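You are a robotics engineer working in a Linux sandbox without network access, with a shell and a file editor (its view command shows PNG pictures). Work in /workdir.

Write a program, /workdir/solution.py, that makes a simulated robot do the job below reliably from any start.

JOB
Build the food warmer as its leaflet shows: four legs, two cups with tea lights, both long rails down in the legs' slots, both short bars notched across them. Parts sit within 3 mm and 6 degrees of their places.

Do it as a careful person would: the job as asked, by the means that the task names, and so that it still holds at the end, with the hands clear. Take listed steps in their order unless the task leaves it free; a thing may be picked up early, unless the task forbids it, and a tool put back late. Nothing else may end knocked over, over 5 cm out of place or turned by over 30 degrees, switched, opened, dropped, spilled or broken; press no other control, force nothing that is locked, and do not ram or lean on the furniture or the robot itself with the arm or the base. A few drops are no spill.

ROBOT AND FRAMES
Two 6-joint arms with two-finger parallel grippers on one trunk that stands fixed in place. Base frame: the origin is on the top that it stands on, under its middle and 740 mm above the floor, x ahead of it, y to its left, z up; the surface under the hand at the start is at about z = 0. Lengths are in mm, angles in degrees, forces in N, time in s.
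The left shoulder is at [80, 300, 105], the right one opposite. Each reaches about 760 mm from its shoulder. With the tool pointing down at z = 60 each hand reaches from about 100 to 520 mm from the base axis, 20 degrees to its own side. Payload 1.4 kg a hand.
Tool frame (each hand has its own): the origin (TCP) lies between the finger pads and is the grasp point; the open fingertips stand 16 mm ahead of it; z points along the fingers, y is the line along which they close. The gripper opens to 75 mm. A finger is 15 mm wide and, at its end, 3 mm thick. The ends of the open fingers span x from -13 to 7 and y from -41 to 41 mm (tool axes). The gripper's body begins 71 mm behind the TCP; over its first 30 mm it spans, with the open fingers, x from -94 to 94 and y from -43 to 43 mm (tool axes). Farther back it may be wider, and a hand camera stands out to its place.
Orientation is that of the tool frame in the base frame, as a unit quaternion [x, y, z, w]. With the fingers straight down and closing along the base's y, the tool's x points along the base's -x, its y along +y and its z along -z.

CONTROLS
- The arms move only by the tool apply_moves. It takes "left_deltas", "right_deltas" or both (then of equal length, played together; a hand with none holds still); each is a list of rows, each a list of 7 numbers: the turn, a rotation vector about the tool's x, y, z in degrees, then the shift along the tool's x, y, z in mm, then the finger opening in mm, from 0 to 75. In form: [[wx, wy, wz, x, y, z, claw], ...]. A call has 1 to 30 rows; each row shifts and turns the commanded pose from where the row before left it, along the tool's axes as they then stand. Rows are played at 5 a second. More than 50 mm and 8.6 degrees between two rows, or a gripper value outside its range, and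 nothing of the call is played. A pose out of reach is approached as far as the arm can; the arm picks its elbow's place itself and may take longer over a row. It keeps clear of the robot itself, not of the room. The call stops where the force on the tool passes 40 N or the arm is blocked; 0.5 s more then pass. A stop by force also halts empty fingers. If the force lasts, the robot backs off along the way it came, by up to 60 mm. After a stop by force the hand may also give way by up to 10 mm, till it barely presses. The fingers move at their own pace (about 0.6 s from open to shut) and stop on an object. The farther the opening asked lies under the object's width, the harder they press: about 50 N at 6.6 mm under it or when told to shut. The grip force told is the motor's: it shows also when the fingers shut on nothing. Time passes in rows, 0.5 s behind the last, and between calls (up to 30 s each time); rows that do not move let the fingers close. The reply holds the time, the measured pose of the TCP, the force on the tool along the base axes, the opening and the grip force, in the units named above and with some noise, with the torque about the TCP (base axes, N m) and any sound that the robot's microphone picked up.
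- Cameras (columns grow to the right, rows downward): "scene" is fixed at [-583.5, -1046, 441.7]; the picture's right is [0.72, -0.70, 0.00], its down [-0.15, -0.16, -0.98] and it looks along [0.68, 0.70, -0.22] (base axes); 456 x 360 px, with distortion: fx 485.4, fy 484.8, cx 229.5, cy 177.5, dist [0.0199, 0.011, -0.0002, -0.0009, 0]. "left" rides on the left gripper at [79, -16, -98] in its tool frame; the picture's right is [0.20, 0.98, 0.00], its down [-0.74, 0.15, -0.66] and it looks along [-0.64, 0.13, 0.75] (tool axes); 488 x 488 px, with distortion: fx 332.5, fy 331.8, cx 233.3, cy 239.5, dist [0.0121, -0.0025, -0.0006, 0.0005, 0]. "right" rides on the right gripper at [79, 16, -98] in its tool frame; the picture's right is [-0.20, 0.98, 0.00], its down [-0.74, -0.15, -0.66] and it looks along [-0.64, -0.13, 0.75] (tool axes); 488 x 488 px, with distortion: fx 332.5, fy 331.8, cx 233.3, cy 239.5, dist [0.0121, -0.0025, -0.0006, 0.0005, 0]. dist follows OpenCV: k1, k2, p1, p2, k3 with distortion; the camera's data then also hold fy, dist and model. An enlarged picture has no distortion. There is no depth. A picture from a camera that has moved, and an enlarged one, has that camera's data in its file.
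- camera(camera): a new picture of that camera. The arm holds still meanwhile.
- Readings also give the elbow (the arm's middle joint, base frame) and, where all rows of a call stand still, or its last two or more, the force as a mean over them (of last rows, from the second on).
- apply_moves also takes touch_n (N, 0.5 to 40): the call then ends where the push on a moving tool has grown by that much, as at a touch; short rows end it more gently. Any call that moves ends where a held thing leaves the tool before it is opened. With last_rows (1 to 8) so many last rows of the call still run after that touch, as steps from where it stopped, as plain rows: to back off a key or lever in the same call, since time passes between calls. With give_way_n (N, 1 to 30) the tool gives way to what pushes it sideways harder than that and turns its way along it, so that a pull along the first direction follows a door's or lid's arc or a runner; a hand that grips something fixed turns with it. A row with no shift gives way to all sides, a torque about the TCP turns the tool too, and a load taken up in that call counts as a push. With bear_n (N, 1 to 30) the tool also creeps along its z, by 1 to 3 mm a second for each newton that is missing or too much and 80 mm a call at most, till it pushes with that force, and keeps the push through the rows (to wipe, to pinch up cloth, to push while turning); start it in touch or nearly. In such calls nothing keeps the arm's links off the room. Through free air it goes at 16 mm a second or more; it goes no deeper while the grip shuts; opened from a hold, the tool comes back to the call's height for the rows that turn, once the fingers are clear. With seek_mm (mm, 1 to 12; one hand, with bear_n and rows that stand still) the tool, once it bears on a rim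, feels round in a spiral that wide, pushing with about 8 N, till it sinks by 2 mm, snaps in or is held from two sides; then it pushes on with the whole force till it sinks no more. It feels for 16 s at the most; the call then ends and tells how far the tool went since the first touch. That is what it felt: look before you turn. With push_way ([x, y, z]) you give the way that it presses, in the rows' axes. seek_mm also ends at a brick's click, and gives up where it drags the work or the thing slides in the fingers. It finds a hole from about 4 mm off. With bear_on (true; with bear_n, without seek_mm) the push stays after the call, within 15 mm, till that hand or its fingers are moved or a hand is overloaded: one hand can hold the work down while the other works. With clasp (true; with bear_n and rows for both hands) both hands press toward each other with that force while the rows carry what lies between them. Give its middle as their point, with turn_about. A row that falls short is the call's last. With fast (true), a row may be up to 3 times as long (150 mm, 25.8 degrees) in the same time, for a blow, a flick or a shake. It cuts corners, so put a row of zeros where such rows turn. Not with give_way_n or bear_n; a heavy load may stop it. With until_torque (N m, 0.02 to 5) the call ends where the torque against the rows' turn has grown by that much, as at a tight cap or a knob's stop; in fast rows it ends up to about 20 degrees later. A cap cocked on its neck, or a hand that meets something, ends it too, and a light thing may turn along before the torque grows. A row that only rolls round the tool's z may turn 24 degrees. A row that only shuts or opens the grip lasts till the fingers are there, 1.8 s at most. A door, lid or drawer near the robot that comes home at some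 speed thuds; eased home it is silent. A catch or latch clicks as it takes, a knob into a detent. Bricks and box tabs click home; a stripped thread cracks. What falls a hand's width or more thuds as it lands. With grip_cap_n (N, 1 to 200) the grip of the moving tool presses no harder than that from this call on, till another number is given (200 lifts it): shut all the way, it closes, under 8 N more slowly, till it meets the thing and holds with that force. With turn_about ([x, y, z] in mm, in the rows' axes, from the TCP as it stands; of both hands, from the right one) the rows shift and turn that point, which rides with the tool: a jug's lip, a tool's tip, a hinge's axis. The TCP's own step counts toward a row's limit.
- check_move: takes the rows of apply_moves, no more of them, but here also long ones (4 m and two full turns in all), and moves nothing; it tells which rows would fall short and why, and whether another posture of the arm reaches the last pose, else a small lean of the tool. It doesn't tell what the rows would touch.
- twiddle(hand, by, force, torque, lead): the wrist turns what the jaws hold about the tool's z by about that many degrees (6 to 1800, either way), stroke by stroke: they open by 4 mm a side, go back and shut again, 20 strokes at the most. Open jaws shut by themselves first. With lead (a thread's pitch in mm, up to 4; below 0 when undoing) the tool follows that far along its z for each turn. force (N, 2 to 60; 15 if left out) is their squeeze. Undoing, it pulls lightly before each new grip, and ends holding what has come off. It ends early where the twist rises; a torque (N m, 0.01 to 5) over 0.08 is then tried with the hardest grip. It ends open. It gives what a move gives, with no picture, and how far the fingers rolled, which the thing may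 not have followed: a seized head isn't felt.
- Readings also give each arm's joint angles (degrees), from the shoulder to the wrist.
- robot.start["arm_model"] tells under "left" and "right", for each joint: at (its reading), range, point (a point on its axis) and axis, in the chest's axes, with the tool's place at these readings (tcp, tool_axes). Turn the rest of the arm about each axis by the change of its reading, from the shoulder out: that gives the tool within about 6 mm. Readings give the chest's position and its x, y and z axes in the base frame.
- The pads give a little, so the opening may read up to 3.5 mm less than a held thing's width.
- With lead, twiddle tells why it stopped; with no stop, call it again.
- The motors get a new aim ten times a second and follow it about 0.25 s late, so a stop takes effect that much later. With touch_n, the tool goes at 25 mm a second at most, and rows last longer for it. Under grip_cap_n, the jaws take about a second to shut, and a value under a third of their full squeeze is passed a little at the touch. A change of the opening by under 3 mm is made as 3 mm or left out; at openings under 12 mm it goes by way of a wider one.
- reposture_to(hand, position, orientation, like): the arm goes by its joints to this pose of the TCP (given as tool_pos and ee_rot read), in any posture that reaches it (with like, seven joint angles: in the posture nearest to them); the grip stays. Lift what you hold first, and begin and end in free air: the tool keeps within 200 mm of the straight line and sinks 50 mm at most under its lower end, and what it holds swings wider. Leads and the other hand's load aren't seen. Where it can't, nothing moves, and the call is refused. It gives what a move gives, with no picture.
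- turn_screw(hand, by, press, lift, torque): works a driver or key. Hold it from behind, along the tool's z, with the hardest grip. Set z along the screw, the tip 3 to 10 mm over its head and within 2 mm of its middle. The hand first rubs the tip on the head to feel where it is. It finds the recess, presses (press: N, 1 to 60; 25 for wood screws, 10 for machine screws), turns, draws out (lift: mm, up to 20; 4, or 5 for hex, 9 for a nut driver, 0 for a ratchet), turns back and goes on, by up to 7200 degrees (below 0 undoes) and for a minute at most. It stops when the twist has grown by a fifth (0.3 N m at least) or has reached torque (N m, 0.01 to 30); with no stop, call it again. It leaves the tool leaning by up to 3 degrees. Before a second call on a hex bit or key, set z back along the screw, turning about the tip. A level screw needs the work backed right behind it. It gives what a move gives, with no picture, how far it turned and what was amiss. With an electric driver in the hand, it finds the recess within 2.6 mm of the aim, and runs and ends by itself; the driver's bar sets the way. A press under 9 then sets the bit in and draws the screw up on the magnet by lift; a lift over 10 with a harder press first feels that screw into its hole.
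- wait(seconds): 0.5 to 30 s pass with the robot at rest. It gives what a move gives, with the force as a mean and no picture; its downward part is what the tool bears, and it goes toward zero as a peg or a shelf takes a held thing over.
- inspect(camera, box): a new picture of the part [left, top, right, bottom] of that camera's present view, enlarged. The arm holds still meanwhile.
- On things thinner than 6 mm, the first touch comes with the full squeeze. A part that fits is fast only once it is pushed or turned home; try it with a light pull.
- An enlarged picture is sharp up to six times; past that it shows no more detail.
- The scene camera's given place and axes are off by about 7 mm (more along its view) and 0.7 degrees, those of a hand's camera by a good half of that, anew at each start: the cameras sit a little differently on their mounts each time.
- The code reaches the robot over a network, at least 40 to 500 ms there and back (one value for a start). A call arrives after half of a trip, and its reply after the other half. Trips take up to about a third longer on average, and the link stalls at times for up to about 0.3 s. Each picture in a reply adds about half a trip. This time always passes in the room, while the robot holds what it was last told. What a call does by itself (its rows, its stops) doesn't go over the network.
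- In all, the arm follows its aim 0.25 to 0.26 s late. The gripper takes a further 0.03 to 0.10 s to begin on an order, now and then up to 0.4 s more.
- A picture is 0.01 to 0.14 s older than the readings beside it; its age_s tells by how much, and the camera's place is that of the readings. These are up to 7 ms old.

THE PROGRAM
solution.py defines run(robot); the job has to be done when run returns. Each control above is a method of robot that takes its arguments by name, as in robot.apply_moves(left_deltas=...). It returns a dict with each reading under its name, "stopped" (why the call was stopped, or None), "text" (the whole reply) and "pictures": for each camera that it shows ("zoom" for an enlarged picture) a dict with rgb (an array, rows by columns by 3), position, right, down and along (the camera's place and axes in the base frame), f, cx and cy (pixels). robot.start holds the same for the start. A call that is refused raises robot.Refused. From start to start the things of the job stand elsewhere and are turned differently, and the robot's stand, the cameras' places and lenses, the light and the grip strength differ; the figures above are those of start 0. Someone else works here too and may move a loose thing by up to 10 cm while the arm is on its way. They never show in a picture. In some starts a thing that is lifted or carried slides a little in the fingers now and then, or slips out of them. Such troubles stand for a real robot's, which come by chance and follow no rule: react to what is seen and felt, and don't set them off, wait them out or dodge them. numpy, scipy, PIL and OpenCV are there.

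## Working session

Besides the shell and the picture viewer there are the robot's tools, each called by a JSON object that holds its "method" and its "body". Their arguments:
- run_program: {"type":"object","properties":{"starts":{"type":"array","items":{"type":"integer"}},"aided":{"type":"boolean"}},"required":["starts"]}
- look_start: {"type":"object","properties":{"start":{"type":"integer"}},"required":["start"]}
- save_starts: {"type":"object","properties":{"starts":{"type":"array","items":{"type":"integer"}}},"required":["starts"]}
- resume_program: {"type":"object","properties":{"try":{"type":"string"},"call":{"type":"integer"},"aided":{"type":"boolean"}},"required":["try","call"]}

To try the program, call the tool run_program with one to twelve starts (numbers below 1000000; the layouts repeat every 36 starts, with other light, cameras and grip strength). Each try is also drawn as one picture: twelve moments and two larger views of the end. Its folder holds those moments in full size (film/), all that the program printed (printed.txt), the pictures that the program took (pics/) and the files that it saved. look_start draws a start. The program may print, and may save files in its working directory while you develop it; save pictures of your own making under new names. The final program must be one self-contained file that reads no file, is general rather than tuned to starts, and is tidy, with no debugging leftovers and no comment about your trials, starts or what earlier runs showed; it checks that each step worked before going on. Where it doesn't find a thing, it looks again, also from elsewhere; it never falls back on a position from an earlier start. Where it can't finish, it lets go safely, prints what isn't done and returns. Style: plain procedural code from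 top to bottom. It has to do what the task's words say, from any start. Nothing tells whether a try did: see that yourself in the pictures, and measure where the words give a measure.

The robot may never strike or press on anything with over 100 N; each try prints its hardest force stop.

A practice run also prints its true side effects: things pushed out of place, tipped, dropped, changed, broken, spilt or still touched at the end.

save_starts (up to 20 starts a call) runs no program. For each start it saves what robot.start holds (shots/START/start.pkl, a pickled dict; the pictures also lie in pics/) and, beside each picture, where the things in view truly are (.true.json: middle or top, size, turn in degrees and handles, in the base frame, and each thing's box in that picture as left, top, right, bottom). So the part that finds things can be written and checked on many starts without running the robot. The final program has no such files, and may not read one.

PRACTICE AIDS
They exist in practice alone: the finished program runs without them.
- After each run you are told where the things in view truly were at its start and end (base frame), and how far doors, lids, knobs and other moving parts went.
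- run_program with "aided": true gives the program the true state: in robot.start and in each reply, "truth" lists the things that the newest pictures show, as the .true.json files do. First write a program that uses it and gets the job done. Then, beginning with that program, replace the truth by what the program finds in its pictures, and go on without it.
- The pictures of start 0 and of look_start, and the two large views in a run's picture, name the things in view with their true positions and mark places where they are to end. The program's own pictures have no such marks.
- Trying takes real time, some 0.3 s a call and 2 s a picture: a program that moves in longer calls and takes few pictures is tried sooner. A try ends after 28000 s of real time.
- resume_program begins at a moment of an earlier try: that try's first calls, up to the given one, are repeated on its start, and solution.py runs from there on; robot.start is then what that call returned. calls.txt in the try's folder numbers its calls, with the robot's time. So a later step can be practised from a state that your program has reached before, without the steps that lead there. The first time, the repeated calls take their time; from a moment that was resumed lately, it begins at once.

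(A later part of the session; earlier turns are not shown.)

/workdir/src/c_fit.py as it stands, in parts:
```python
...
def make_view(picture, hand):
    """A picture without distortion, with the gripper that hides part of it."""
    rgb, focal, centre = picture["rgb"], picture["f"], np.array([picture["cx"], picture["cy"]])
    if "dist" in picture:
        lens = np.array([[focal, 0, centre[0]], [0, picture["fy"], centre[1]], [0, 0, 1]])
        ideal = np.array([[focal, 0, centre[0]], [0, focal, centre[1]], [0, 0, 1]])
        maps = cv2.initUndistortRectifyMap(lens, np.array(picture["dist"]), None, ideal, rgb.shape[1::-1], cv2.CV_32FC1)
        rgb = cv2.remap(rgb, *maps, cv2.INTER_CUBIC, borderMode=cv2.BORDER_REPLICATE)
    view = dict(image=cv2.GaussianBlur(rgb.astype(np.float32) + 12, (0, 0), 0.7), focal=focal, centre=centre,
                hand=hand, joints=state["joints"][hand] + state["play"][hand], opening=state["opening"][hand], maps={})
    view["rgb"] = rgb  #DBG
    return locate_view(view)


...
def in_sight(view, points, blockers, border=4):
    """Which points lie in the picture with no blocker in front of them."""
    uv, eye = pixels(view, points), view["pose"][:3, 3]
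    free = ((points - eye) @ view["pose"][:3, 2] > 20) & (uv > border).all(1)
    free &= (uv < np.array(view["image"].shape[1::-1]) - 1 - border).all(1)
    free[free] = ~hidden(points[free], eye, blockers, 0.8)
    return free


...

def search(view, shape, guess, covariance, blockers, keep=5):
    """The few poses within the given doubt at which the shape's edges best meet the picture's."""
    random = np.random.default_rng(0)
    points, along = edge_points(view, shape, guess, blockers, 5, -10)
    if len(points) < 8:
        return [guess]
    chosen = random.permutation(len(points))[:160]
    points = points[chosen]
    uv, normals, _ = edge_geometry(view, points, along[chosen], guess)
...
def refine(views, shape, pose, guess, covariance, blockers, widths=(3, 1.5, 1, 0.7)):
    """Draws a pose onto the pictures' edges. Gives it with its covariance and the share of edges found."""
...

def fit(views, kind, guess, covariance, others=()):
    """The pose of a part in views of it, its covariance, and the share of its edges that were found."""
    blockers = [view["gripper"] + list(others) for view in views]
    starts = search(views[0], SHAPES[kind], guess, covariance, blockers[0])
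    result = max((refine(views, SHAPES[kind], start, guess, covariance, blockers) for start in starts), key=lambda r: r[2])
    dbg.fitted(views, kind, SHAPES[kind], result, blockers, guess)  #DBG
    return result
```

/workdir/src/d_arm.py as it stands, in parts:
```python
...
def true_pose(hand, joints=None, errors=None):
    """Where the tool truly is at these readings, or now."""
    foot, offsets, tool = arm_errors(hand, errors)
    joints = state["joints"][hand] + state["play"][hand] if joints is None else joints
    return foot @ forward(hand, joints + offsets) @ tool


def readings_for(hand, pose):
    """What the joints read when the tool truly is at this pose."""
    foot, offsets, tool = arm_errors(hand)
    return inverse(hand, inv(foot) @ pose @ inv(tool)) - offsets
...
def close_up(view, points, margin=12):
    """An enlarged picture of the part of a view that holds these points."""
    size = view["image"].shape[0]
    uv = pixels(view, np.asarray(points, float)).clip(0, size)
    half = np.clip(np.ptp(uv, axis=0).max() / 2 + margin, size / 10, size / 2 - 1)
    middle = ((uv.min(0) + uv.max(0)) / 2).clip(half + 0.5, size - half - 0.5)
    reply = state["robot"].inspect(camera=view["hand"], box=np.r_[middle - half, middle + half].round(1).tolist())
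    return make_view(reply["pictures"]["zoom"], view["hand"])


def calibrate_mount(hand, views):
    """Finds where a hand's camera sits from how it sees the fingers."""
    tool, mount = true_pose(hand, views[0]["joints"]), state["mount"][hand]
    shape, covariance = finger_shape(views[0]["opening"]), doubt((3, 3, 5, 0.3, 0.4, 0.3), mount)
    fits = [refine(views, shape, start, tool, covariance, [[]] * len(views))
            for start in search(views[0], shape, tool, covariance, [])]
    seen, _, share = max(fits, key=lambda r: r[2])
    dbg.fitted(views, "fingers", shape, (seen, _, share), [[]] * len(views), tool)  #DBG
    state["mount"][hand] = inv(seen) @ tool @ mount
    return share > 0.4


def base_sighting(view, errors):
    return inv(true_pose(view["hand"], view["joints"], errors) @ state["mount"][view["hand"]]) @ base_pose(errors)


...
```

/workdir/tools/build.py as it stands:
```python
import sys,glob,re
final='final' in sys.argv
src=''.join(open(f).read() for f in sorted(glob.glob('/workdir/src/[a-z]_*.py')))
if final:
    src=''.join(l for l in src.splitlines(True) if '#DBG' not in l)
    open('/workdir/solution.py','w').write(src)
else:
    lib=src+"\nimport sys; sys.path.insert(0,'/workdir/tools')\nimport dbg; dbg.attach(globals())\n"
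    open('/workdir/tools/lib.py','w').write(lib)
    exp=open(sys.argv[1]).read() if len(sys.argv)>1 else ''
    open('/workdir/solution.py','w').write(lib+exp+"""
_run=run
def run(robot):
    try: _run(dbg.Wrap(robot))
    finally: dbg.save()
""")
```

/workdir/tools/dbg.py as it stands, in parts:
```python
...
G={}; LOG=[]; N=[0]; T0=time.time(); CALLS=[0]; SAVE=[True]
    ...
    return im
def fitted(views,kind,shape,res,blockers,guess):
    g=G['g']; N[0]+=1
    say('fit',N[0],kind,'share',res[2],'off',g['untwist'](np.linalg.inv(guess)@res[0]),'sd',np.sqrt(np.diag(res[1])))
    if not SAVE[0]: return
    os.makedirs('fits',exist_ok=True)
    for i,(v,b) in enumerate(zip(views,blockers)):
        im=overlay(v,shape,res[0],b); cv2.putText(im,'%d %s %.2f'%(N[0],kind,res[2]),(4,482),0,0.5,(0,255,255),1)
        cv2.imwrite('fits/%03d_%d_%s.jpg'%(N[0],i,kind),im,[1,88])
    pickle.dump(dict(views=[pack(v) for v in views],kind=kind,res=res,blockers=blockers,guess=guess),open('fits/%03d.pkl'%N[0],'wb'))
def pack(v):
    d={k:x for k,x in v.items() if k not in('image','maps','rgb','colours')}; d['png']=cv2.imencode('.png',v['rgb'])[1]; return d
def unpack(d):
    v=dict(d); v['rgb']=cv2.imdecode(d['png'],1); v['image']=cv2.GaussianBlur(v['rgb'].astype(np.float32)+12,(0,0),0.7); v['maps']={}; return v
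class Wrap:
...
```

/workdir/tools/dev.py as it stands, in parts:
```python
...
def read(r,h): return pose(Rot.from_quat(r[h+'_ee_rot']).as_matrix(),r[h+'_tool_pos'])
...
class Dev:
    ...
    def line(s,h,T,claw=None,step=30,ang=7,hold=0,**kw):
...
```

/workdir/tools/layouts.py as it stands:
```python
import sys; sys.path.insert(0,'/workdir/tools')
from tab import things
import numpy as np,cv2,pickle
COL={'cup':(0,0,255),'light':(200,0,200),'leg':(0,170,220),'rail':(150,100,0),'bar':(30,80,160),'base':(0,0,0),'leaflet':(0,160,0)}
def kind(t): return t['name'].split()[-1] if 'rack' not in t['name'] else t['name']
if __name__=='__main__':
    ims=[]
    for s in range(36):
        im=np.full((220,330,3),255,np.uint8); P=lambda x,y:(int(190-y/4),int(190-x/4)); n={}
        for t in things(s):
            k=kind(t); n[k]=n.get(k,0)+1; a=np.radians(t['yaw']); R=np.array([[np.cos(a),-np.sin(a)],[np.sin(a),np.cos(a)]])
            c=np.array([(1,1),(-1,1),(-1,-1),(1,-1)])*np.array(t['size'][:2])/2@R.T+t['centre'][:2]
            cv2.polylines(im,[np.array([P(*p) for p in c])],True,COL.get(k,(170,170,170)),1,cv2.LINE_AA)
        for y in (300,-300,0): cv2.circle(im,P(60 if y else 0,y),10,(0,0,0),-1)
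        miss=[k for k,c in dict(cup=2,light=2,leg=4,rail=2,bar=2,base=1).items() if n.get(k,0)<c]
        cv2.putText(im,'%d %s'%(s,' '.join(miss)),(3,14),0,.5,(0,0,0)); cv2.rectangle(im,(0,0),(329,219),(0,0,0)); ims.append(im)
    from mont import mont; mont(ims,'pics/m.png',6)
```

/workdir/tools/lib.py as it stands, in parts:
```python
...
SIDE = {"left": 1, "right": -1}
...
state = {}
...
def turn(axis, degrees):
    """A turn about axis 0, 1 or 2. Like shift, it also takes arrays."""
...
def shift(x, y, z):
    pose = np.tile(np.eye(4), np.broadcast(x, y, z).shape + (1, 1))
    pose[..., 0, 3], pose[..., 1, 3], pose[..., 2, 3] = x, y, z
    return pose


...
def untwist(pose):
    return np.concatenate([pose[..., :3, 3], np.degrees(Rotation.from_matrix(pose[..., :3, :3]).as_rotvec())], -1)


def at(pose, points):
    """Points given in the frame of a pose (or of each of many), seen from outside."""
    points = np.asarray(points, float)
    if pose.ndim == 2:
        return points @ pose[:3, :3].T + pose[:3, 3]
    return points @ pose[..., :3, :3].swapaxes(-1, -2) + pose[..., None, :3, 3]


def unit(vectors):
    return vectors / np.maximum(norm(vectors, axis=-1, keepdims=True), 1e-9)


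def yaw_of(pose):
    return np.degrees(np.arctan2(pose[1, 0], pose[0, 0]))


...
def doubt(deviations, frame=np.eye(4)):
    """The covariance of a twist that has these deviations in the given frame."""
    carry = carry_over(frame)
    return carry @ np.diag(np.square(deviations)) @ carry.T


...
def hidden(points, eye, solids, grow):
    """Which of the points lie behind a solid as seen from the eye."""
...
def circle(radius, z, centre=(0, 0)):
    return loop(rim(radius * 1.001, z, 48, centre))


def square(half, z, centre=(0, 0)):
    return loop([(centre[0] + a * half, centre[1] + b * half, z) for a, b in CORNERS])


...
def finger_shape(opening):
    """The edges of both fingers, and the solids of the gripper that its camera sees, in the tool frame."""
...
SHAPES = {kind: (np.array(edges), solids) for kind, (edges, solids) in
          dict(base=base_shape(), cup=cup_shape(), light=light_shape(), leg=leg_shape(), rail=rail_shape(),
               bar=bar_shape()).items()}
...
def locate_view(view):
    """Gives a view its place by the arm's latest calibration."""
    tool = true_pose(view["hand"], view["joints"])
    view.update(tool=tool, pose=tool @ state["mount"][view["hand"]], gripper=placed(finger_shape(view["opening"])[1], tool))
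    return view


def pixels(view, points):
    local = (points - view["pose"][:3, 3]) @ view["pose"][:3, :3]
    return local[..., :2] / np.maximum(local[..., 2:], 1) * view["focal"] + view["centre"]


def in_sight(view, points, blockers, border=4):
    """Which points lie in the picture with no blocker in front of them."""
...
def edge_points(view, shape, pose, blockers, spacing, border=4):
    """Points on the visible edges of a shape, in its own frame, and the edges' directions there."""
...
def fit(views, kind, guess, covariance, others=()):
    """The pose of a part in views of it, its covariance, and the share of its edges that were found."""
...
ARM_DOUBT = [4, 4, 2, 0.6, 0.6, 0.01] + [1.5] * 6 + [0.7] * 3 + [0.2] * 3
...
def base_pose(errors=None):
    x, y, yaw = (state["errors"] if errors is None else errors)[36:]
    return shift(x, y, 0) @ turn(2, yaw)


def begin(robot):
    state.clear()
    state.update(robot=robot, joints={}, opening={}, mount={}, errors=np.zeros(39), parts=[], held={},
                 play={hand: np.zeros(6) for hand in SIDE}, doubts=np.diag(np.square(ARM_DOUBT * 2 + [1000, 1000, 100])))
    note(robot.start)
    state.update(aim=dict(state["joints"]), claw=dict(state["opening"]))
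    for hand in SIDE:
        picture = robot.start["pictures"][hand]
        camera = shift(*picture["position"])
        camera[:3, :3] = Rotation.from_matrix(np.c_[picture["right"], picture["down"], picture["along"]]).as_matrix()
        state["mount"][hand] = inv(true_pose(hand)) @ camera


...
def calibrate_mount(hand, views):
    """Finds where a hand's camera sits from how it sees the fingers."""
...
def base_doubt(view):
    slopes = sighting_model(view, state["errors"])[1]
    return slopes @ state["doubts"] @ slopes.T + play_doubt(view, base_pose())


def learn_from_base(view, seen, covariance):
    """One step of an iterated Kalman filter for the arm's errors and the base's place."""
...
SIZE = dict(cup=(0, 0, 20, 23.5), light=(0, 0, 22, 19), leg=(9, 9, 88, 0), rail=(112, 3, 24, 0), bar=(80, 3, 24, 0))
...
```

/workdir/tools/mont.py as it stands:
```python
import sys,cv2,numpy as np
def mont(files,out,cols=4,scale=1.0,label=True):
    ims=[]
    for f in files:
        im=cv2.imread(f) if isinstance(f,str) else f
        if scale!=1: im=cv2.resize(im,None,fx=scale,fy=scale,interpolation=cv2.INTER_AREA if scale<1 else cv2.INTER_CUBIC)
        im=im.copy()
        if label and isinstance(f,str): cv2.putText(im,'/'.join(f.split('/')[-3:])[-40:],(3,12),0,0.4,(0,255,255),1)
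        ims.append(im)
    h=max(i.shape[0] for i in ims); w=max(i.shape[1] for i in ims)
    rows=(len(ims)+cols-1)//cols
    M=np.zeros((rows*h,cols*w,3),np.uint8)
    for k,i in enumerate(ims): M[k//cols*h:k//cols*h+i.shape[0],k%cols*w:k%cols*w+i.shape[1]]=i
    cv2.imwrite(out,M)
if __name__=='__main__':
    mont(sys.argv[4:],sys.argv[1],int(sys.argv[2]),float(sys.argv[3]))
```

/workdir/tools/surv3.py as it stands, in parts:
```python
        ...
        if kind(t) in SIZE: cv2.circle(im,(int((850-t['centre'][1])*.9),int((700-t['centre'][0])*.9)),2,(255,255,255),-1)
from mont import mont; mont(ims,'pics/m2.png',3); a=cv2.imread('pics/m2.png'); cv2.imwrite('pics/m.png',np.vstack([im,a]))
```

```bash
cd /workdir && sed -i 's/state.update(aim=dict(state\["joints"\]), claw=dict(state\["opening"\]))/state.update(aim=dict(state["joints"]), claw={hand: 75.0 for hand in SIDE})/' src/d_arm.py && python tools/build.py exp/s1.py && cat > tools/sv.py <<'E'
import sys,glob,pickle,time,os; sys.path.insert(0,'/workdir/tools'); os.chdir('/workdir')
from lib import *
from layouts import kind as kind_of
from mont import mont
dbg.SAVE[0]=False; QUIET=[True]
_say=dbg.say; dbg.say=lambda *a: None if QUIET[0] else _say(*a)
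FILES=sorted(glob.glob('runs/*/survey.pkl'))
def tpose(t):
    P=shift(*t['centre'])@turn(2,t['yaw'])
    if t['tilt']>45: P=P@turn(0,t['tilt'])
    return P@shift(0,0,-t['size'][2]/2)
def load(f):
    d=pickle.load(open(f,'rb')); state.clear()
    state.update(joints={}, opening={}, mount=dict(d['mount']), errors=np.zeros(39), parts=[], held={}, play={hand: np.zeros(6) for hand in SIDE}, doubts=np.diag(np.square(ARM_DOUBT * 2 + [1000, 1000, 100])))
    V=[dbg.unpack(v) for v in d['views']]
    return d,V
def truths(d,k): return [tpose(t) for t in d['truth'] if kind_of(t)==k]
E
cat > tools/sv1.py <<'E'
from sv import *
for f in FILES:
    d,V=load(f); t0=time.time(); res=[]
    for h in SIDE:
        vs=[v for v in V if v['hand']==h]; z=[i for i,v in enumerate(vs) if v['focal']>400]; m0=state['mount'][h]
        ok=calibrate_mount(h,[vs[z[1]-1],vs[z[1]],vs[z[0]]]); res.append(ok)
    V=[v for v in V if v['focal']<400]
    B=truths(d,'base')[0]; state['errors'][36:]=B[0,3],B[1,3],yaw_of(B); state['doubts'][36:,36:]=np.diag([25,25,4.])
    def seen(v): locate_view(v); return len(edge_points(v,SHAPES['base'],base_pose(),v['gripper'],4)[0])
    for v in sorted(V,key=seen,reverse=True):
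        n=seen(v)
        if n<100: continue
        P,cov,share=fit([v],'base',base_pose(),base_doubt(v)); v['maps']={}
        off=untwist(inv(base_pose())@P); res.append('%s%d:%.2f/%.0f'%(v['hand'][0],n,share,norm(off[:3])))
        if share>0.4: learn_from_base(v,P,cov)
    print(f[5:18],*res,'%.1fs'%(time.time()-t0))
    pickle.dump({k:state[k] for k in('mount','errors','doubts')},open(f.replace('survey','cal'),'wb'))
E
python tools/sv1.py
```

```text
Traceback (most recent call last):
  File "/workdir/tools/sv1.py", line 6, in <module>
    ok=calibrate_mount(h,[vs[z[1]-1],vs[z[1]],vs[z[0]]]); res.append(ok)
                             ~^^^
IndexError: list index out of range
```

```bash
cd /workdir && cd tools && python - <<'E'
from sv import *
for f in FILES[:4]:
    d,V=load(f); print([(int(v['focal']),v['rgb'].shape[0]) for v in V[:13]])
E
```

```text
[(332, 488), (332, 488), (332, 488), (332, 488), (393, 488), (332, 488), (332, 488), (332, 488), (332, 488), (393, 488), (332, 488), (332, 488), (332, 488)]
[(332, 488), (332, 488), (332, 488), (332, 488), (392, 488), (332, 488), (332, 488), (332, 488), (332, 488), (392, 488), (332, 488), (332, 488), (332, 488)]
[(332, 488), (332, 488), (332, 488), (332, 488), (391, 488), (332, 488), (332, 488), (332, 488), (332, 488), (391, 488), (332, 488), (332, 488), (332, 488)]
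[(332, 488), (332, 488), (332, 488), (332, 488), (390, 488), (332, 488), (332, 488), (332, 488), (332, 488), (390, 488), (332, 488), (332, 488), (332, 488)]
```

```bash
cd /workdir && python - <<'E'
p='tools/sv1.py'; s=open(p).read()
s=s.replace("z=[i for i,v in enumerate(vs) if v['focal']>400]; m0=state['mount'][h]","vs=[v for v in vs if v['focal']<350]; m0=state['mount'][h]")
s=s.replace("ok=calibrate_mount(h,[vs[z[1]-1],vs[z[1]],vs[z[0]]]); res.append(ok)","ok=calibrate_mount(h,vs[6:9]); m1=state['mount'][h]; state['mount'][h]=m0; ok2=calibrate_mount(h,vs[3:6]+vs[9:]); res.append('%s %s %.1f'%(ok,ok2,norm((m1-state['mount'][h])[:3,3])))")
s=s.replace("V=[v for v in V if v['focal']<400]","V=[v for v in V if v['focal']<350]")
open(p,'w').write(s)
E
python tools/sv1.py
```

```text
017_start22/s True True 0.4 True True 0.1 l440:0.78/29 l327:0.75/8 l328:0.75/4 l189:0.72/3 r167:0.67/6 l148:0.69/1 l164:0.70/1 l267:0.74/4 1.5s
018_start103/ True True 0.3 True True 0.1 l440:0.79/31 l307:0.77/12 r308:0.71/26 r282:0.66/5 l217:0.71/5 l268:0.73/1 l118:0.74/3 1.4s
018_start104/ True True 2.9 True True 0.1 l403:0.76/33 l300:0.74/10 l365:0.71/4 l315:0.74/4 l154:0.72/0 l110:0.73/1 l168:0.76/3 1.1s
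018_start72/s True True 0.2 True True 0.2 l364:0.74/11 l318:0.68/6 r298:0.73/6 r283:0.74/2 r273:0.74/2 l255:0.67/3 l235:0.71/3 r236:0.73/4 l241:0.63/3 r146:0.70/3 1.6s
018_start73/s True True 0.1 True True 0.2 r309:0.74/10 l308:0.76/14 r293:0.76/7 l305:0.79/4 l293:0.77/3 r249:0.74/4 l142:0.71/3 r127:0.70/5 1.5s
018_start76/s True True 0.5 True True 0.2 l335:0.75/22 l265:0.63/10 r178:0.23/23 l138:0.78/5 l135:0.60/5 l122:0.71/3 l155:0.55/1 r126:0.30/22 1.5s
018_start78/s True True 0.4 True True 0.1 l354:0.74/13 l314:0.76/6 r293:0.73/25 l259:0.71/1 l250:0.69/3 r244:0.73/4 r229:0.70/2 l229:0.71/2 r213:0.70/2 1.7s
018_start85/s True True 3.1 True True 0.1 r342:0.75/16 l285:0.76/63 r264:0.73/1 l282:0.78/14 l307:0.78/5 r248:0.72/3 r179:0.75/1 l197:0.71/3 r161:0.72/3 1.6s
018_start86/s True True 0.1 True True 0.2 l344:0.77/7 l308:0.79/3 l296:0.75/3 r284:0.67/21 r278:0.75/9 r275:0.71/6 r270:0.73/3 l238:0.77/1 l195:0.76/1 r110:0.73/3 1.7s
018_start91/s True True 1.0 True True 0.2 l343:0.78/20 l310:0.72/3 r270:0.72/23 r264:0.71/7 l208:0.73/5 r226:0.67/4 l247:0.58/2 r270:0.69/2 l203:0.69/6 1.7s
018_start93/s True True 0.8 True True 0.1 l372:0.73/17 l355:0.76/7 l329:0.72/1 r293:0.71/5 r286:0.74/1 l276:0.71/2 l227:0.78/1 l100:0.83/0 1.6s
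018_start98/s True True 0.1 True True 0.1 l294:0.69/24 l265:0.73/3 l261:0.71/10 l242:0.70/0 r237:0.71/53 r172:0.69/16 l254:0.70/4 r246:0.69/3 1.6s
```

```bash
cd /workdir && cat >> tools/sv.py <<'E'
def loadc(f):
    d,V=load(f); state.update(pickle.load(open(f.replace('survey','cal'),'rb'))); V=[locate_view(v) for v in V if v['focal']<350]
    return d,V
E
cat > tools/sv2.py <<'E'
from sv import *
S={}
def samples(k):
    r=np.random.default_rng(0); n=60; u=r.uniform(-1,1,n); w=r.uniform(0,1,n); a=u*np.pi; c,s=np.cos(a),np.sin(a); o=np.ones(n)
    if k=='cup': return {'cup':np.r_[np.c_[15*w*c,15*w*s,3*o],np.c_[22*c,22*s,20*o],np.c_[23.6*c,23.6*s,4+12*w]]}
    if k=='light': return {'light':np.c_[(4+11*w)*c,(4+11*w)*s,22.1*o],'lightside':np.c_[19.2*c,19.2*s,4+14*w]}
    if k=='leg': return {'leg':np.concatenate([at(turn(2,y),np.c_[9.1*o,6*u,30+40*w]) for y in (0,90,180,270)])}
    h=SIZE[k][0]-8
    return {k+'top':np.c_[u*h,0*o,24.1*o][(np.abs(np.abs(u*h)-42)>8)],k+'side':np.r_[np.c_[u*h,3.1*o,14+7*w],np.c_[u*h,-3.1*o,14+7*w]]}
rows=[]
for f in FILES:
    d,V=loadc(f)
    for v in V:
        X,Y=np.meshgrid(np.arange(50,480,8),np.arange(-400,420,8)); G=np.c_[X.ravel(),Y.ravel(),0*X.ravel()]; G=G[in_sight(v,G,v['gripper'])]
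        if len(G)<200: continue
        lg=np.log(v['image']); get=lambda P: cv2.remap(lg,pixels(v,P).astype(np.float32)[None],None,1)[0]
        t=np.median(get(G),0); rows.append(np.r_[np.exp(t),t[0]-t[1],t[2]-t[1]])
        S.setdefault('table',[]).append(get(G[::20])-t)
        for k in SIZE:
            for P in truths(d,k):
                if len(edge_points(v,SHAPES[k],P,v['gripper'],4)[0])<25: continue
                Q,cov,share=fit([v],k,P,doubt((4,4,1,.3,.3,1),P*0+np.eye(4)))
                if share<0.45: continue
                for name,pts in samples(k).items():
                    W=at(Q,pts); ok=in_sight(v,W,v['gripper'])&~hidden(pts,at(inv(Q),v['pose'][:3,3]),SHAPES[k][1],-0.1)
                    if name.endswith('side') and k!='light':
                        e=unit(at(inv(Q),v['pose'][:3,3])); 
                        if abs(e[1])<0.3: continue
                    if ok.any(): S.setdefault(name,[]).append(get(W[ok])-t)
        r=np.random.default_rng(0); W=at(base_pose(),np.c_[r.uniform(-70,70,40),r.uniform(-70,70,40),np.full(40,13)]); W=W[in_sight(v,W,v['gripper'])]
        if len(W): S.setdefault('base',[]).append(get(W)-t)
        for L in truths(d,'leaflet'):
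            w=r.uniform(0.05,0.9,60); W=at(L,np.c_[r.uniform(-200,200,60),-96+185*w,265*w]); W=W[in_sight(v,W,v['gripper'])]
            if len(W): S.setdefault('leaflet',[]).append(get(W)-t)
        v['maps']={}
print(np.percentile(rows,[2,25,50,75,98],axis=0))
S={k:np.concatenate(x) for k,x in S.items()}; pickle.dump(S,open('pics/col.pkl','wb'))
ims=[]
for k,x in S.items():
    rg,bg,br=x[:,0]-x[:,1],x[:,2]-x[:,1],x.mean(1); print(k,len(x),'rg',np.percentile(rg,[5,25,50,75,95]),'bg',np.percentile(bg,[5,25,50,75,95]),'lum',np.percentile(br,[5,25,50,75,95]))
    H=np.histogram2d(bg,rg,(150,150),((-.8,.8),(-.5,1.1)))[0]; H2=np.histogram2d(br,bg,(150,150),((-2,1),(-.8,.8)))[0]
    im=cv2.resize(cv2.applyColorMap((np.hstack([np.sqrt(H/H.max()),np.sqrt(H2/H2.max())])*255).astype(np.uint8),2),None,fx=2,fy=2,interpolation=0); cv2.putText(im,k,(3,14),0,.6,(255,255,255)); cv2.circle(im,(94,150),3,(255,255,255)); cv2.circle(im,(450,200),3,(255,255,255)); ims.append(im)
mont(ims,'pics/m.png',3)
E
python tools/sv2.py
```

```text
[[ 80.88  68.41  56.05   0.1   -0.37]
 [130.38 108.97  81.09   0.15  -0.32]
 [148.61 126.05  92.64   0.16  -0.3 ]
 [172.23 146.03 107.18   0.18  -0.28]
 [202.14 174.31 128.68   0.25  -0.13]]
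table 18696 rg [-0.19 -0.02 -0.01  0.01  0.07] bg [-0.08 -0.02  0.01  0.04  0.35] lum [-0.85 -0.31 -0.    0.12  0.28]
railtop 6727 rg [-0.16 -0.14 -0.12 -0.11 -0.08] bg [0.17 0.23 0.25 0.28 0.31] lum [-0.48 -0.29 -0.17 -0.06  0.11]
bartop 6187 rg [0.26 0.3  0.31 0.32 0.35] bg [-0.23 -0.19 -0.16 -0.14 -0.1 ] lum [-1.02 -0.87 -0.77 -0.66 -0.44]
base 3215 rg [-0.22 -0.2  -0.19 -0.18 -0.16] bg [0.24 0.34 0.36 0.37 0.38] lum [-1.14 -0.89 -0.75 -0.63 -0.42]
cup 13034 rg [0.23 0.46 0.68 0.83 1.  ] bg [-0.02  0.08  0.15  0.21  0.29] lum [-1.07 -0.79 -0.53 -0.32 -0.04]
leg 25077 rg [0.08 0.15 0.21 0.25 0.3 ] bg [-1.06 -0.83 -0.56 -0.32 -0.14] lum [-0.89 -0.72 -0.55 -0.35  0.04]
light 1343 rg [-0.18 -0.16 -0.15 -0.15 -0.03] bg [0.03 0.21 0.28 0.29 0.31] lum [0.42 0.5  0.55 0.73 1.17]
lightside 697 rg [-0.12 -0.09 -0.05 -0.    0.06] bg [-0.19  0.    0.07  0.18  0.23] lum [-0.33 -0.16  0.04  0.18  0.52]
railside 4995 rg [-0.16 -0.05 -0.03 -0.01  0.01] bg [0.02 0.06 0.09 0.13 0.28] lum [-0.59 -0.43 -0.35 -0.24 -0.09]
barside 1671 rg [0.32 0.37 0.4  0.44 0.49] bg [-0.45 -0.37 -0.3  -0.25 -0.19] lum [-1.16 -0.99 -0.89 -0.76 -0.61]
leaflet 1920 rg [-0.18 -0.17 -0.16 -0.15 -0.07] bg [0.18 0.26 0.28 0.29 0.31] lum [-1.04 -0.24  0.22  0.33  0.45]
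```

View /workdir/pics/m.png

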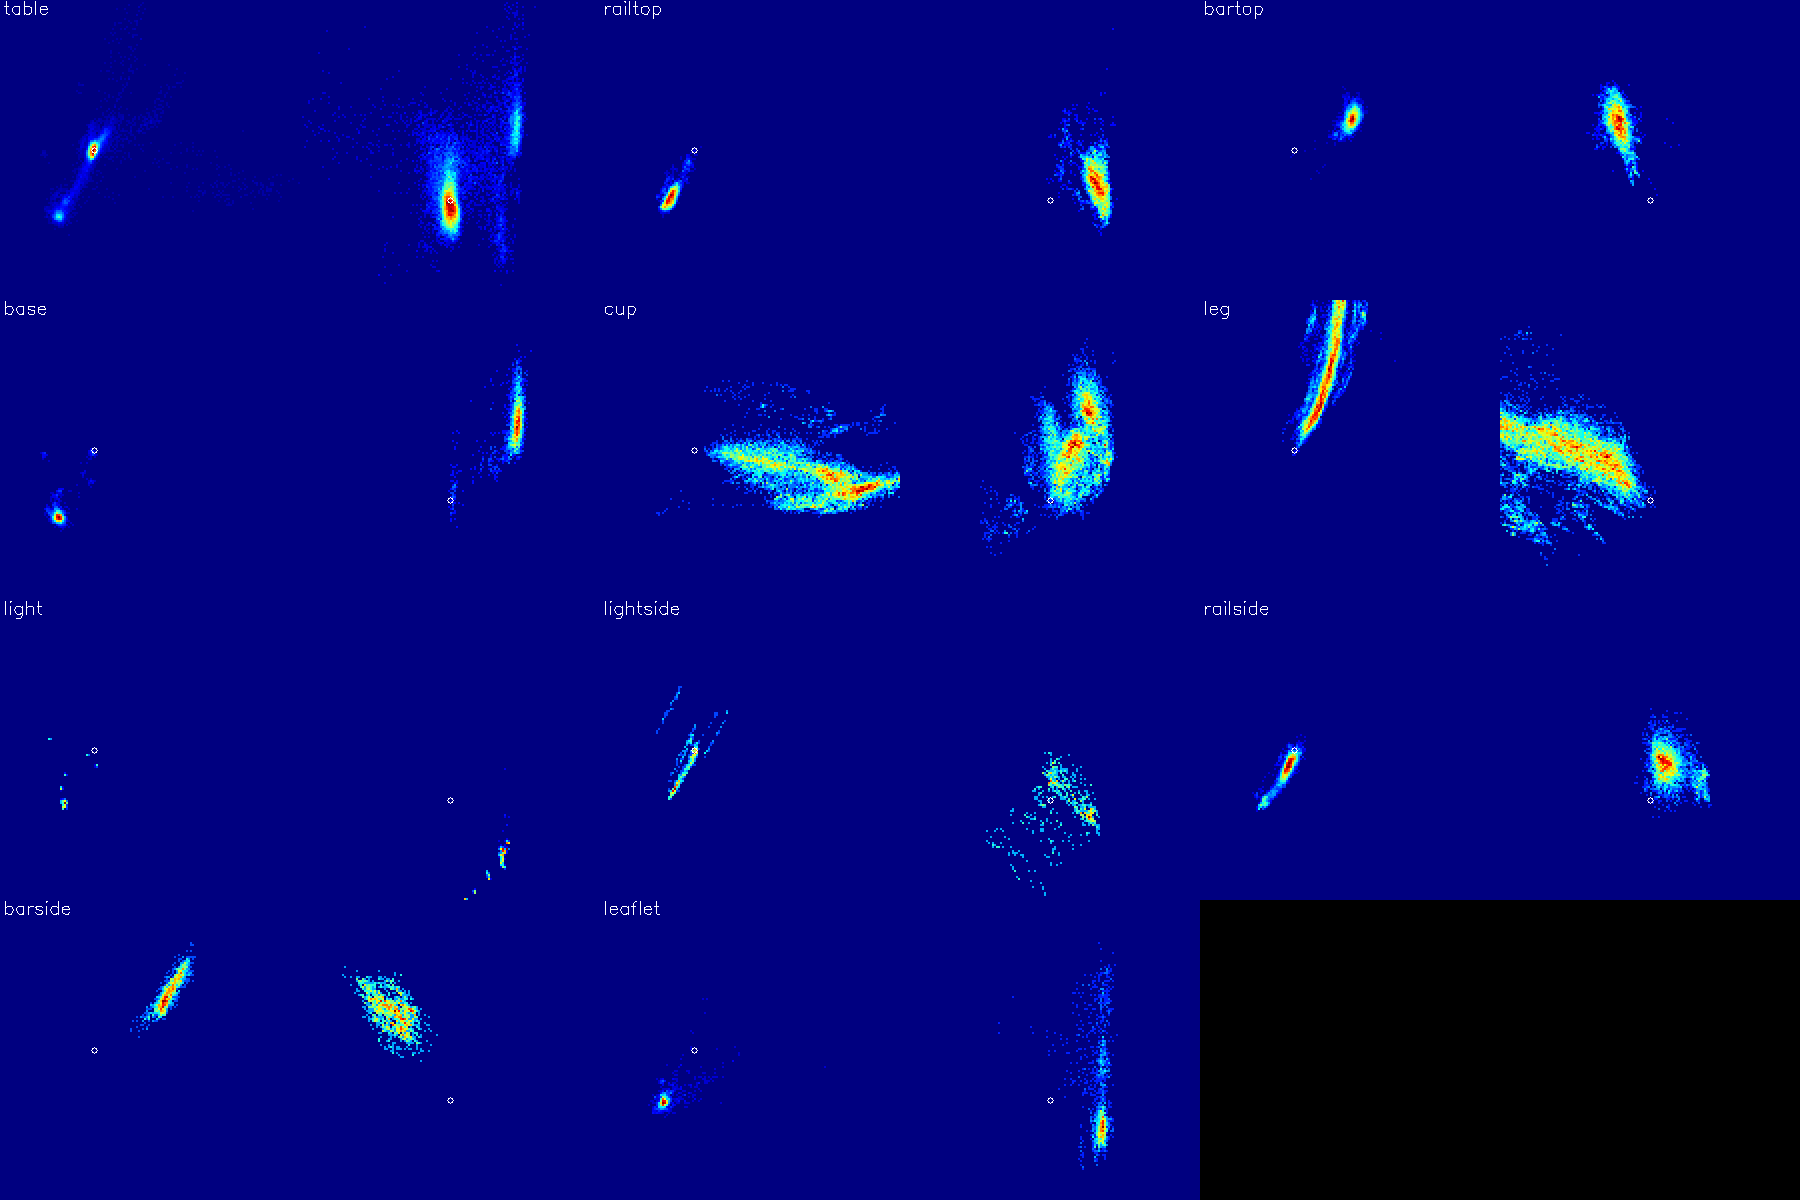

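```bash
cd /workdir && python - <<'E'
p='src/c_fit.py'; s=open(p).read()
s=s.replace('''    view = dict(image=cv2.GaussianBlur(rgb.astype(np.float32) + 12, (0, 0), 0.7), focal=focal, centre=centre,
                hand=hand, joints=state["joints"][hand] + state["play"][hand], opening=state["opening"][hand], maps={})
    view["rgb"] = rgb  #DBG
    return locate_view(view)
''','''    joints = state["joints"][hand] + state["play"][hand]
    return locate_view(dict(rgb=rgb, focal=focal, centre=centre, hand=hand, joints=joints, opening=state["opening"][hand]))


def smooth(view):
    return cv2.GaussianBlur(view["rgb"].astype(np.float32) + 12, (0, 0), 0.7)
''')
s=s.replace('np.array(view["image"].shape[1::-1])','np.array(view["rgb"].shape[1::-1])')
i=s.index('def fit(views')
s=s[:i]+'''def fit(views, shape, guesses, covariance, others=()):
    """The best pose of a shape near one of the guesses, its covariance, and the share of its edges that were found."""
    views = [dict(view, image=smooth(view), maps={}) for view in views]
    blockers = [view["gripper"] + list(others) for view in views]
    results = [refine(views, shape, start, guess, covariance, blockers) + (guess,)
               for guess in guesses for start in search(views[0], shape, guess, covariance, blockers[0], 1 + 4 // len(guesses))]
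    best = max(results, key=lambda result: result[2])
    dbg.fitted(views, shape, best[:3], blockers, best[3])  #DBG
    return best[:3]
'''
s=s.replace('def search(view, shape, guess, covariance, blockers, keep=5):','def search(view, shape, guess, covariance, blockers, keep):')
open(p,'w').write(s)
p='src/d_arm.py'; s=open(p).read()
s=s.replace('size = view["image"].shape[0]','size = view["rgb"].shape[0]')
i=s.index('def calibrate_mount'); j=s.index('def base_sighting')
s=s[:i]+'''def calibrate_mount(hand, views):
    """Finds where a hand's camera sits from how it sees the fingers against the brightest backgrounds."""
    views = sorted(views, key=lambda view: -np.percentile(view["rgb"][150:300], 35))[:5]
    tool, mount = views[0]["tool"], state["mount"][hand]
    views = [dict(view, pose=tool @ mount, gripper=[]) for view in views]
    seen, _, share = fit(views, finger_shape(views[0]["opening"]), [tool], doubt((3, 3, 5, 0.3, 0.4, 0.3), mount))
    if share > 0.4:
        state["mount"][hand] = inv(seen) @ tool @ mount


'''+s[j:]
open(p,'w').write(s)
p='tools/dbg.py'; s=open(p).read()
s=s.replace('''def fitted(views,kind,shape,res,blockers,guess):
    g=G['g']; N[0]+=1
''','''def fitted(views,shape,res,blockers,guess):
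    g=G['g']; N[0]+=1; kind=([k for k,s in g['SHAPES'].items() if s is shape]+['warmer' if len(shape[0])>100 else 'fingers'])[0]
''').replace("kind=kind,res=res","kind=kind,shape=shape,res=res").replace("; v['image']=cv2.GaussianBlur(v['rgb'].astype(np.float32)+12,(0,0),0.7); v['maps']={}; return v","; return v").replace("if k not in('image','maps','rgb','colours')","if k not in('image','maps','rgb','labels')")
open(p,'w').write(s)
E
grep -n "def fit" -A12 src/c_fit.py | head -5; grep -n "def refine" -A3 src/c_fit.py
cat > src/f_find.py <<'E'


# ---------------------------------------------------------------- finding things

UNSEEN, WOOD, DARK, GREY, WHITE, RED, COPPER, BRASS = range(8)
GRID, GRID_SHAPE = np.array([[0, 2, -130], [2, 0, -580], [0, 0, 1.0]]), (420, 700)
FLAT, UPSIDE_DOWN = shift(0, 12, 3) @ turn(0, 90), turn(0, 180)
HALF_TURN = turn(2, np.array([0, 180]))
LYING_LEG = shift(-44, 0, 9) @ turn(1, 90) @ turn(2, np.array([0, 90]))

# The ways a thing may rest: its colours, the heights at which they show, the half length and width of
# that patch, and the poses that look alike from above.
RESTS = dict(
    base=[((DARK, GREY), (13,), 112, 80, [np.eye(4)])],
    cup=[((RED,), (4, 16), 21, 21, [np.eye(4), shift(0, 0, 20) @ UPSIDE_DOWN])],
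    light=[((WHITE,), (22,), 17, 17, [np.eye(4)])],
    leg=[((BRASS,), (36, 56, 76), 9, 9, list(shift(0, 0, 6) @ turn(2, np.arange(0, 180, 30)))),
         ((BRASS,), (12,), 44, 9, [half @ pose for half in HALF_TURN for pose in LYING_LEG])],
    rail=[((GREY, WHITE), (27,), 112, 4, [shift(0, 0, 3)]), ((GREY, WHITE), (6,), 112, 12, list(HALF_TURN @ FLAT))],
    bar=[((COPPER,), (14, 26), 80, 4, [shift(0, 0, 3)]), ((COPPER,), (6,), 80, 12, list(HALF_TURN @ FLAT))])


def colour_labels(view):
    """Names the colour of each pixel, judged against the wood of the table."""
    logs = np.log(smooth(view))
    red, blue, light = logs[..., 0] - logs[..., 1], logs[..., 2] - logs[..., 1], logs.mean(2)
    wood = (np.abs(red + blue / 2 - 0.02) < 0.1) & (np.abs(blue + 0.31) < 0.13)
    if wood.sum() < 2000:
        return np.zeros(wood.shape, np.uint8)
    blue = blue - np.median(blue[wood])
    red = red - np.median(red[wood]) + blue / 2
    share = cv2.blur(wood.astype(np.float32), (91, 91))
    light = light - (cv2.blur(light * wood, (91, 91)) + 0.02 * np.median(light[wood])) / (share + 0.02)
    labels = np.select([(red > 0.3) & (blue > -0.07), (red > 0.14) & (blue <= -0.07), blue < -0.24,
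                        (blue > 0.15) & (light < -0.45), (blue > 0.15) & (light > 0.3), blue > 0.15],
                       [RED, COPPER, BRASS, DARK, WHITE, GREY], WOOD).astype(np.uint8)
    v, u = np.indices(labels.shape)
    rays = unit(np.dstack([u - view["centre"][0], v - view["centre"][1], np.full(u.shape, view["focal"])]))
    labels[rays @ view["pose"][2, :3] > -0.5] = UNSEEN
    for corners, _ in view["gripper"]:
        outline = cv2.convexHull(pixels(view, corners).clip(-3000, 3000).astype(np.int32))
        cv2.fillConvexPoly(labels, outline, UNSEEN)
        cv2.polylines(labels, [outline], True, UNSEEN, 9)
    return labels


def from_above(views, colours, heights):
    """A map of the table: in what share of the views each spot has these colours at these heights."""
    hits, looks = np.zeros(GRID_SHAPE, np.float32), np.zeros(GRID_SHAPE, np.float32)
    for view, z in itertools.product(views, heights):
        if "labels" not in view:
            view["labels"] = colour_labels(view)
        lens = np.array([[view["focal"], 0, view["centre"][0]], [0, view["focal"], view["centre"][1]], [0, 0, 1]])
        to_picture = lens @ (inv(view["pose"]) @ shift(0, 0, z))[:3, [0, 1, 3]] @ GRID
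        labels = cv2.warpPerspective(view["labels"], to_picture, GRID_SHAPE[::-1], flags=cv2.INTER_NEAREST | cv2.WARP_INVERSE_MAP)
        hits += np.isin(np.arange(8), colours)[labels]
        looks += labels != UNSEEN
    return hits / (looks + 0.1)


def patches(evidence, half_length, half_width, count):
    """The places and turns at which a patch of this size stands out most from what lies around it."""
    reach = int(np.hypot(half_length, half_width)) // 2 + 8
    x, y = np.indices((2 * reach + 1,) * 2) * 2.0 - 2 * reach
    yaws = np.arange(0, 180, 400 / half_length) if half_length > half_width else [0]
    best, best_yaw = np.full(GRID_SHAPE, -1, np.float32), np.zeros(GRID_SHAPE)
    for yaw in yaws:
        cos, sin = np.cos(np.radians(yaw)), np.sin(np.radians(yaw))
        outside = np.maximum(np.abs(x * cos + y * sin) - half_length, np.abs(y * cos - x * sin) - half_width)
        inner, ring = outside < 0, (outside > 5) & (outside < 13)
        score = cv2.filter2D(evidence, -1, inner / inner.sum() - 1.3 * ring / ring.sum())
        best_yaw[score > best] = yaw
        best = np.maximum(best, score)
    found = []
    for _ in range(count):
        row, column = np.unravel_index(best.argmax(), GRID_SHAPE)
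        found.append((best[row, column], shift(*(GRID @ (column, row, 1))[:2], 0) @ turn(2, best_yaw[row, column])))
        ends = [(inv(GRID) @ (*end[:2], 1))[:2].astype(int) for end in at(found[-1][1], [(s * (half_length - half_width), 0, 0) for s in (1, -1)])]
        cv2.line(best, *ends, -1, 2 * half_width + 8)
    return found
E
python tools/build.py && cat > tools/sv3.py <<'E'
from sv import *
PAL=np.array([(0,0,0),(90,140,170),(60,40,40),(200,150,120),(255,255,255),(0,0,255),(255,0,255),(0,255,255)],np.uint8)
f=[f for f in FILES if 'start'+sys.argv[1]+'/' in f][0]
d,V=loadc(f); ims=[]
for k,rests in RESTS.items():
    for c,hs,a,b,_ in rests:
        t0=time.time(); E=from_above(V,c,hs); t1=time.time(); F=patches(E,a,b,6); T=truths(d,k)
        print(k,a,b,'%.1f %.1f'%(t1-t0,time.time()-t1),' '.join('%.2f(%d)'%(s,min(norm((P[:3,3]-Q[:3,3])[:2]) for Q in T)) for s,P in F))
        im=cv2.cvtColor((E*255).astype(np.uint8),8)[::-1,::-1].copy(); cv2.putText(im,k,(3,14),0,.6,(0,255,255)); ims.append(im)
mont(ims,'pics/m.png',3,0.9)
mont([PAL[v['labels']] for v in V[:18]],'pics/m2.png',6,0.6)
E
python tools/sv3.py 78
```

```text
169:def fit(views, shape, guesses, covariance, others=()):
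170-    """The best pose of a shape near one of the guesses, its covariance, and the share of its edges that were found."""
171-    views = [dict(view, image=smooth(view), maps={}) for view in views]
172-    blockers = [view["gripper"] + list(others) for view in views]
173-    results = [refine(views, shape, start, guess, covariance, blockers) + (guess,)
146:def refine(views, shape, pose, guess, covariance, blockers, widths=(3, 1.5, 1, 0.7)):
147-    """Draws a pose onto the pictures' edges. Gives it with its covariance and the share of edges found."""
148-    prior = inv(covariance + 1e-6 * np.eye(6))
149-    for width in widths:
base 112 80 0.4 0.3 0.96(3) 0.46(465) 0.39(371) 0.38(385) 0.31(306) 0.26(535)
cup 21 21 0.0 0.0 0.87(5) 0.87(5) 0.08(788) 0.07(685) 0.04(268) 0.03(605)
light 17 17 0.0 0.0 0.87(7) 0.86(2) 0.67(411) 0.55(501) 0.51(372) 0.51(434)
leg 9 9 0.1 0.0 0.62(7) 0.62(5) 0.60(6) 0.59(5) 0.10(26) 0.05(57)
leg 44 9 0.0 0.2 0.28(22) 0.27(31) 0.23(38) 0.23(28) 0.19(42) 0.13(41)
rail 112 4 0.0 0.5 0.62(5) 0.42(2) 0.36(553) 0.30(118) 0.28(515) 0.27(309)
rail 112 12 0.0 0.5 0.75(12) 0.74(526) 0.67(415) 0.53(644) 0.52(945) 0.47(325)
bar 80 4 0.0 0.3 0.71(3) 0.68(1) 0.28(89) 0.27(87) 0.26(93) 0.25(95)
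bar 80 12 0.0 0.3 0.49(10) 0.29(3) 0.15(90) 0.13(107) 0.10(100) 0.09(91)
```

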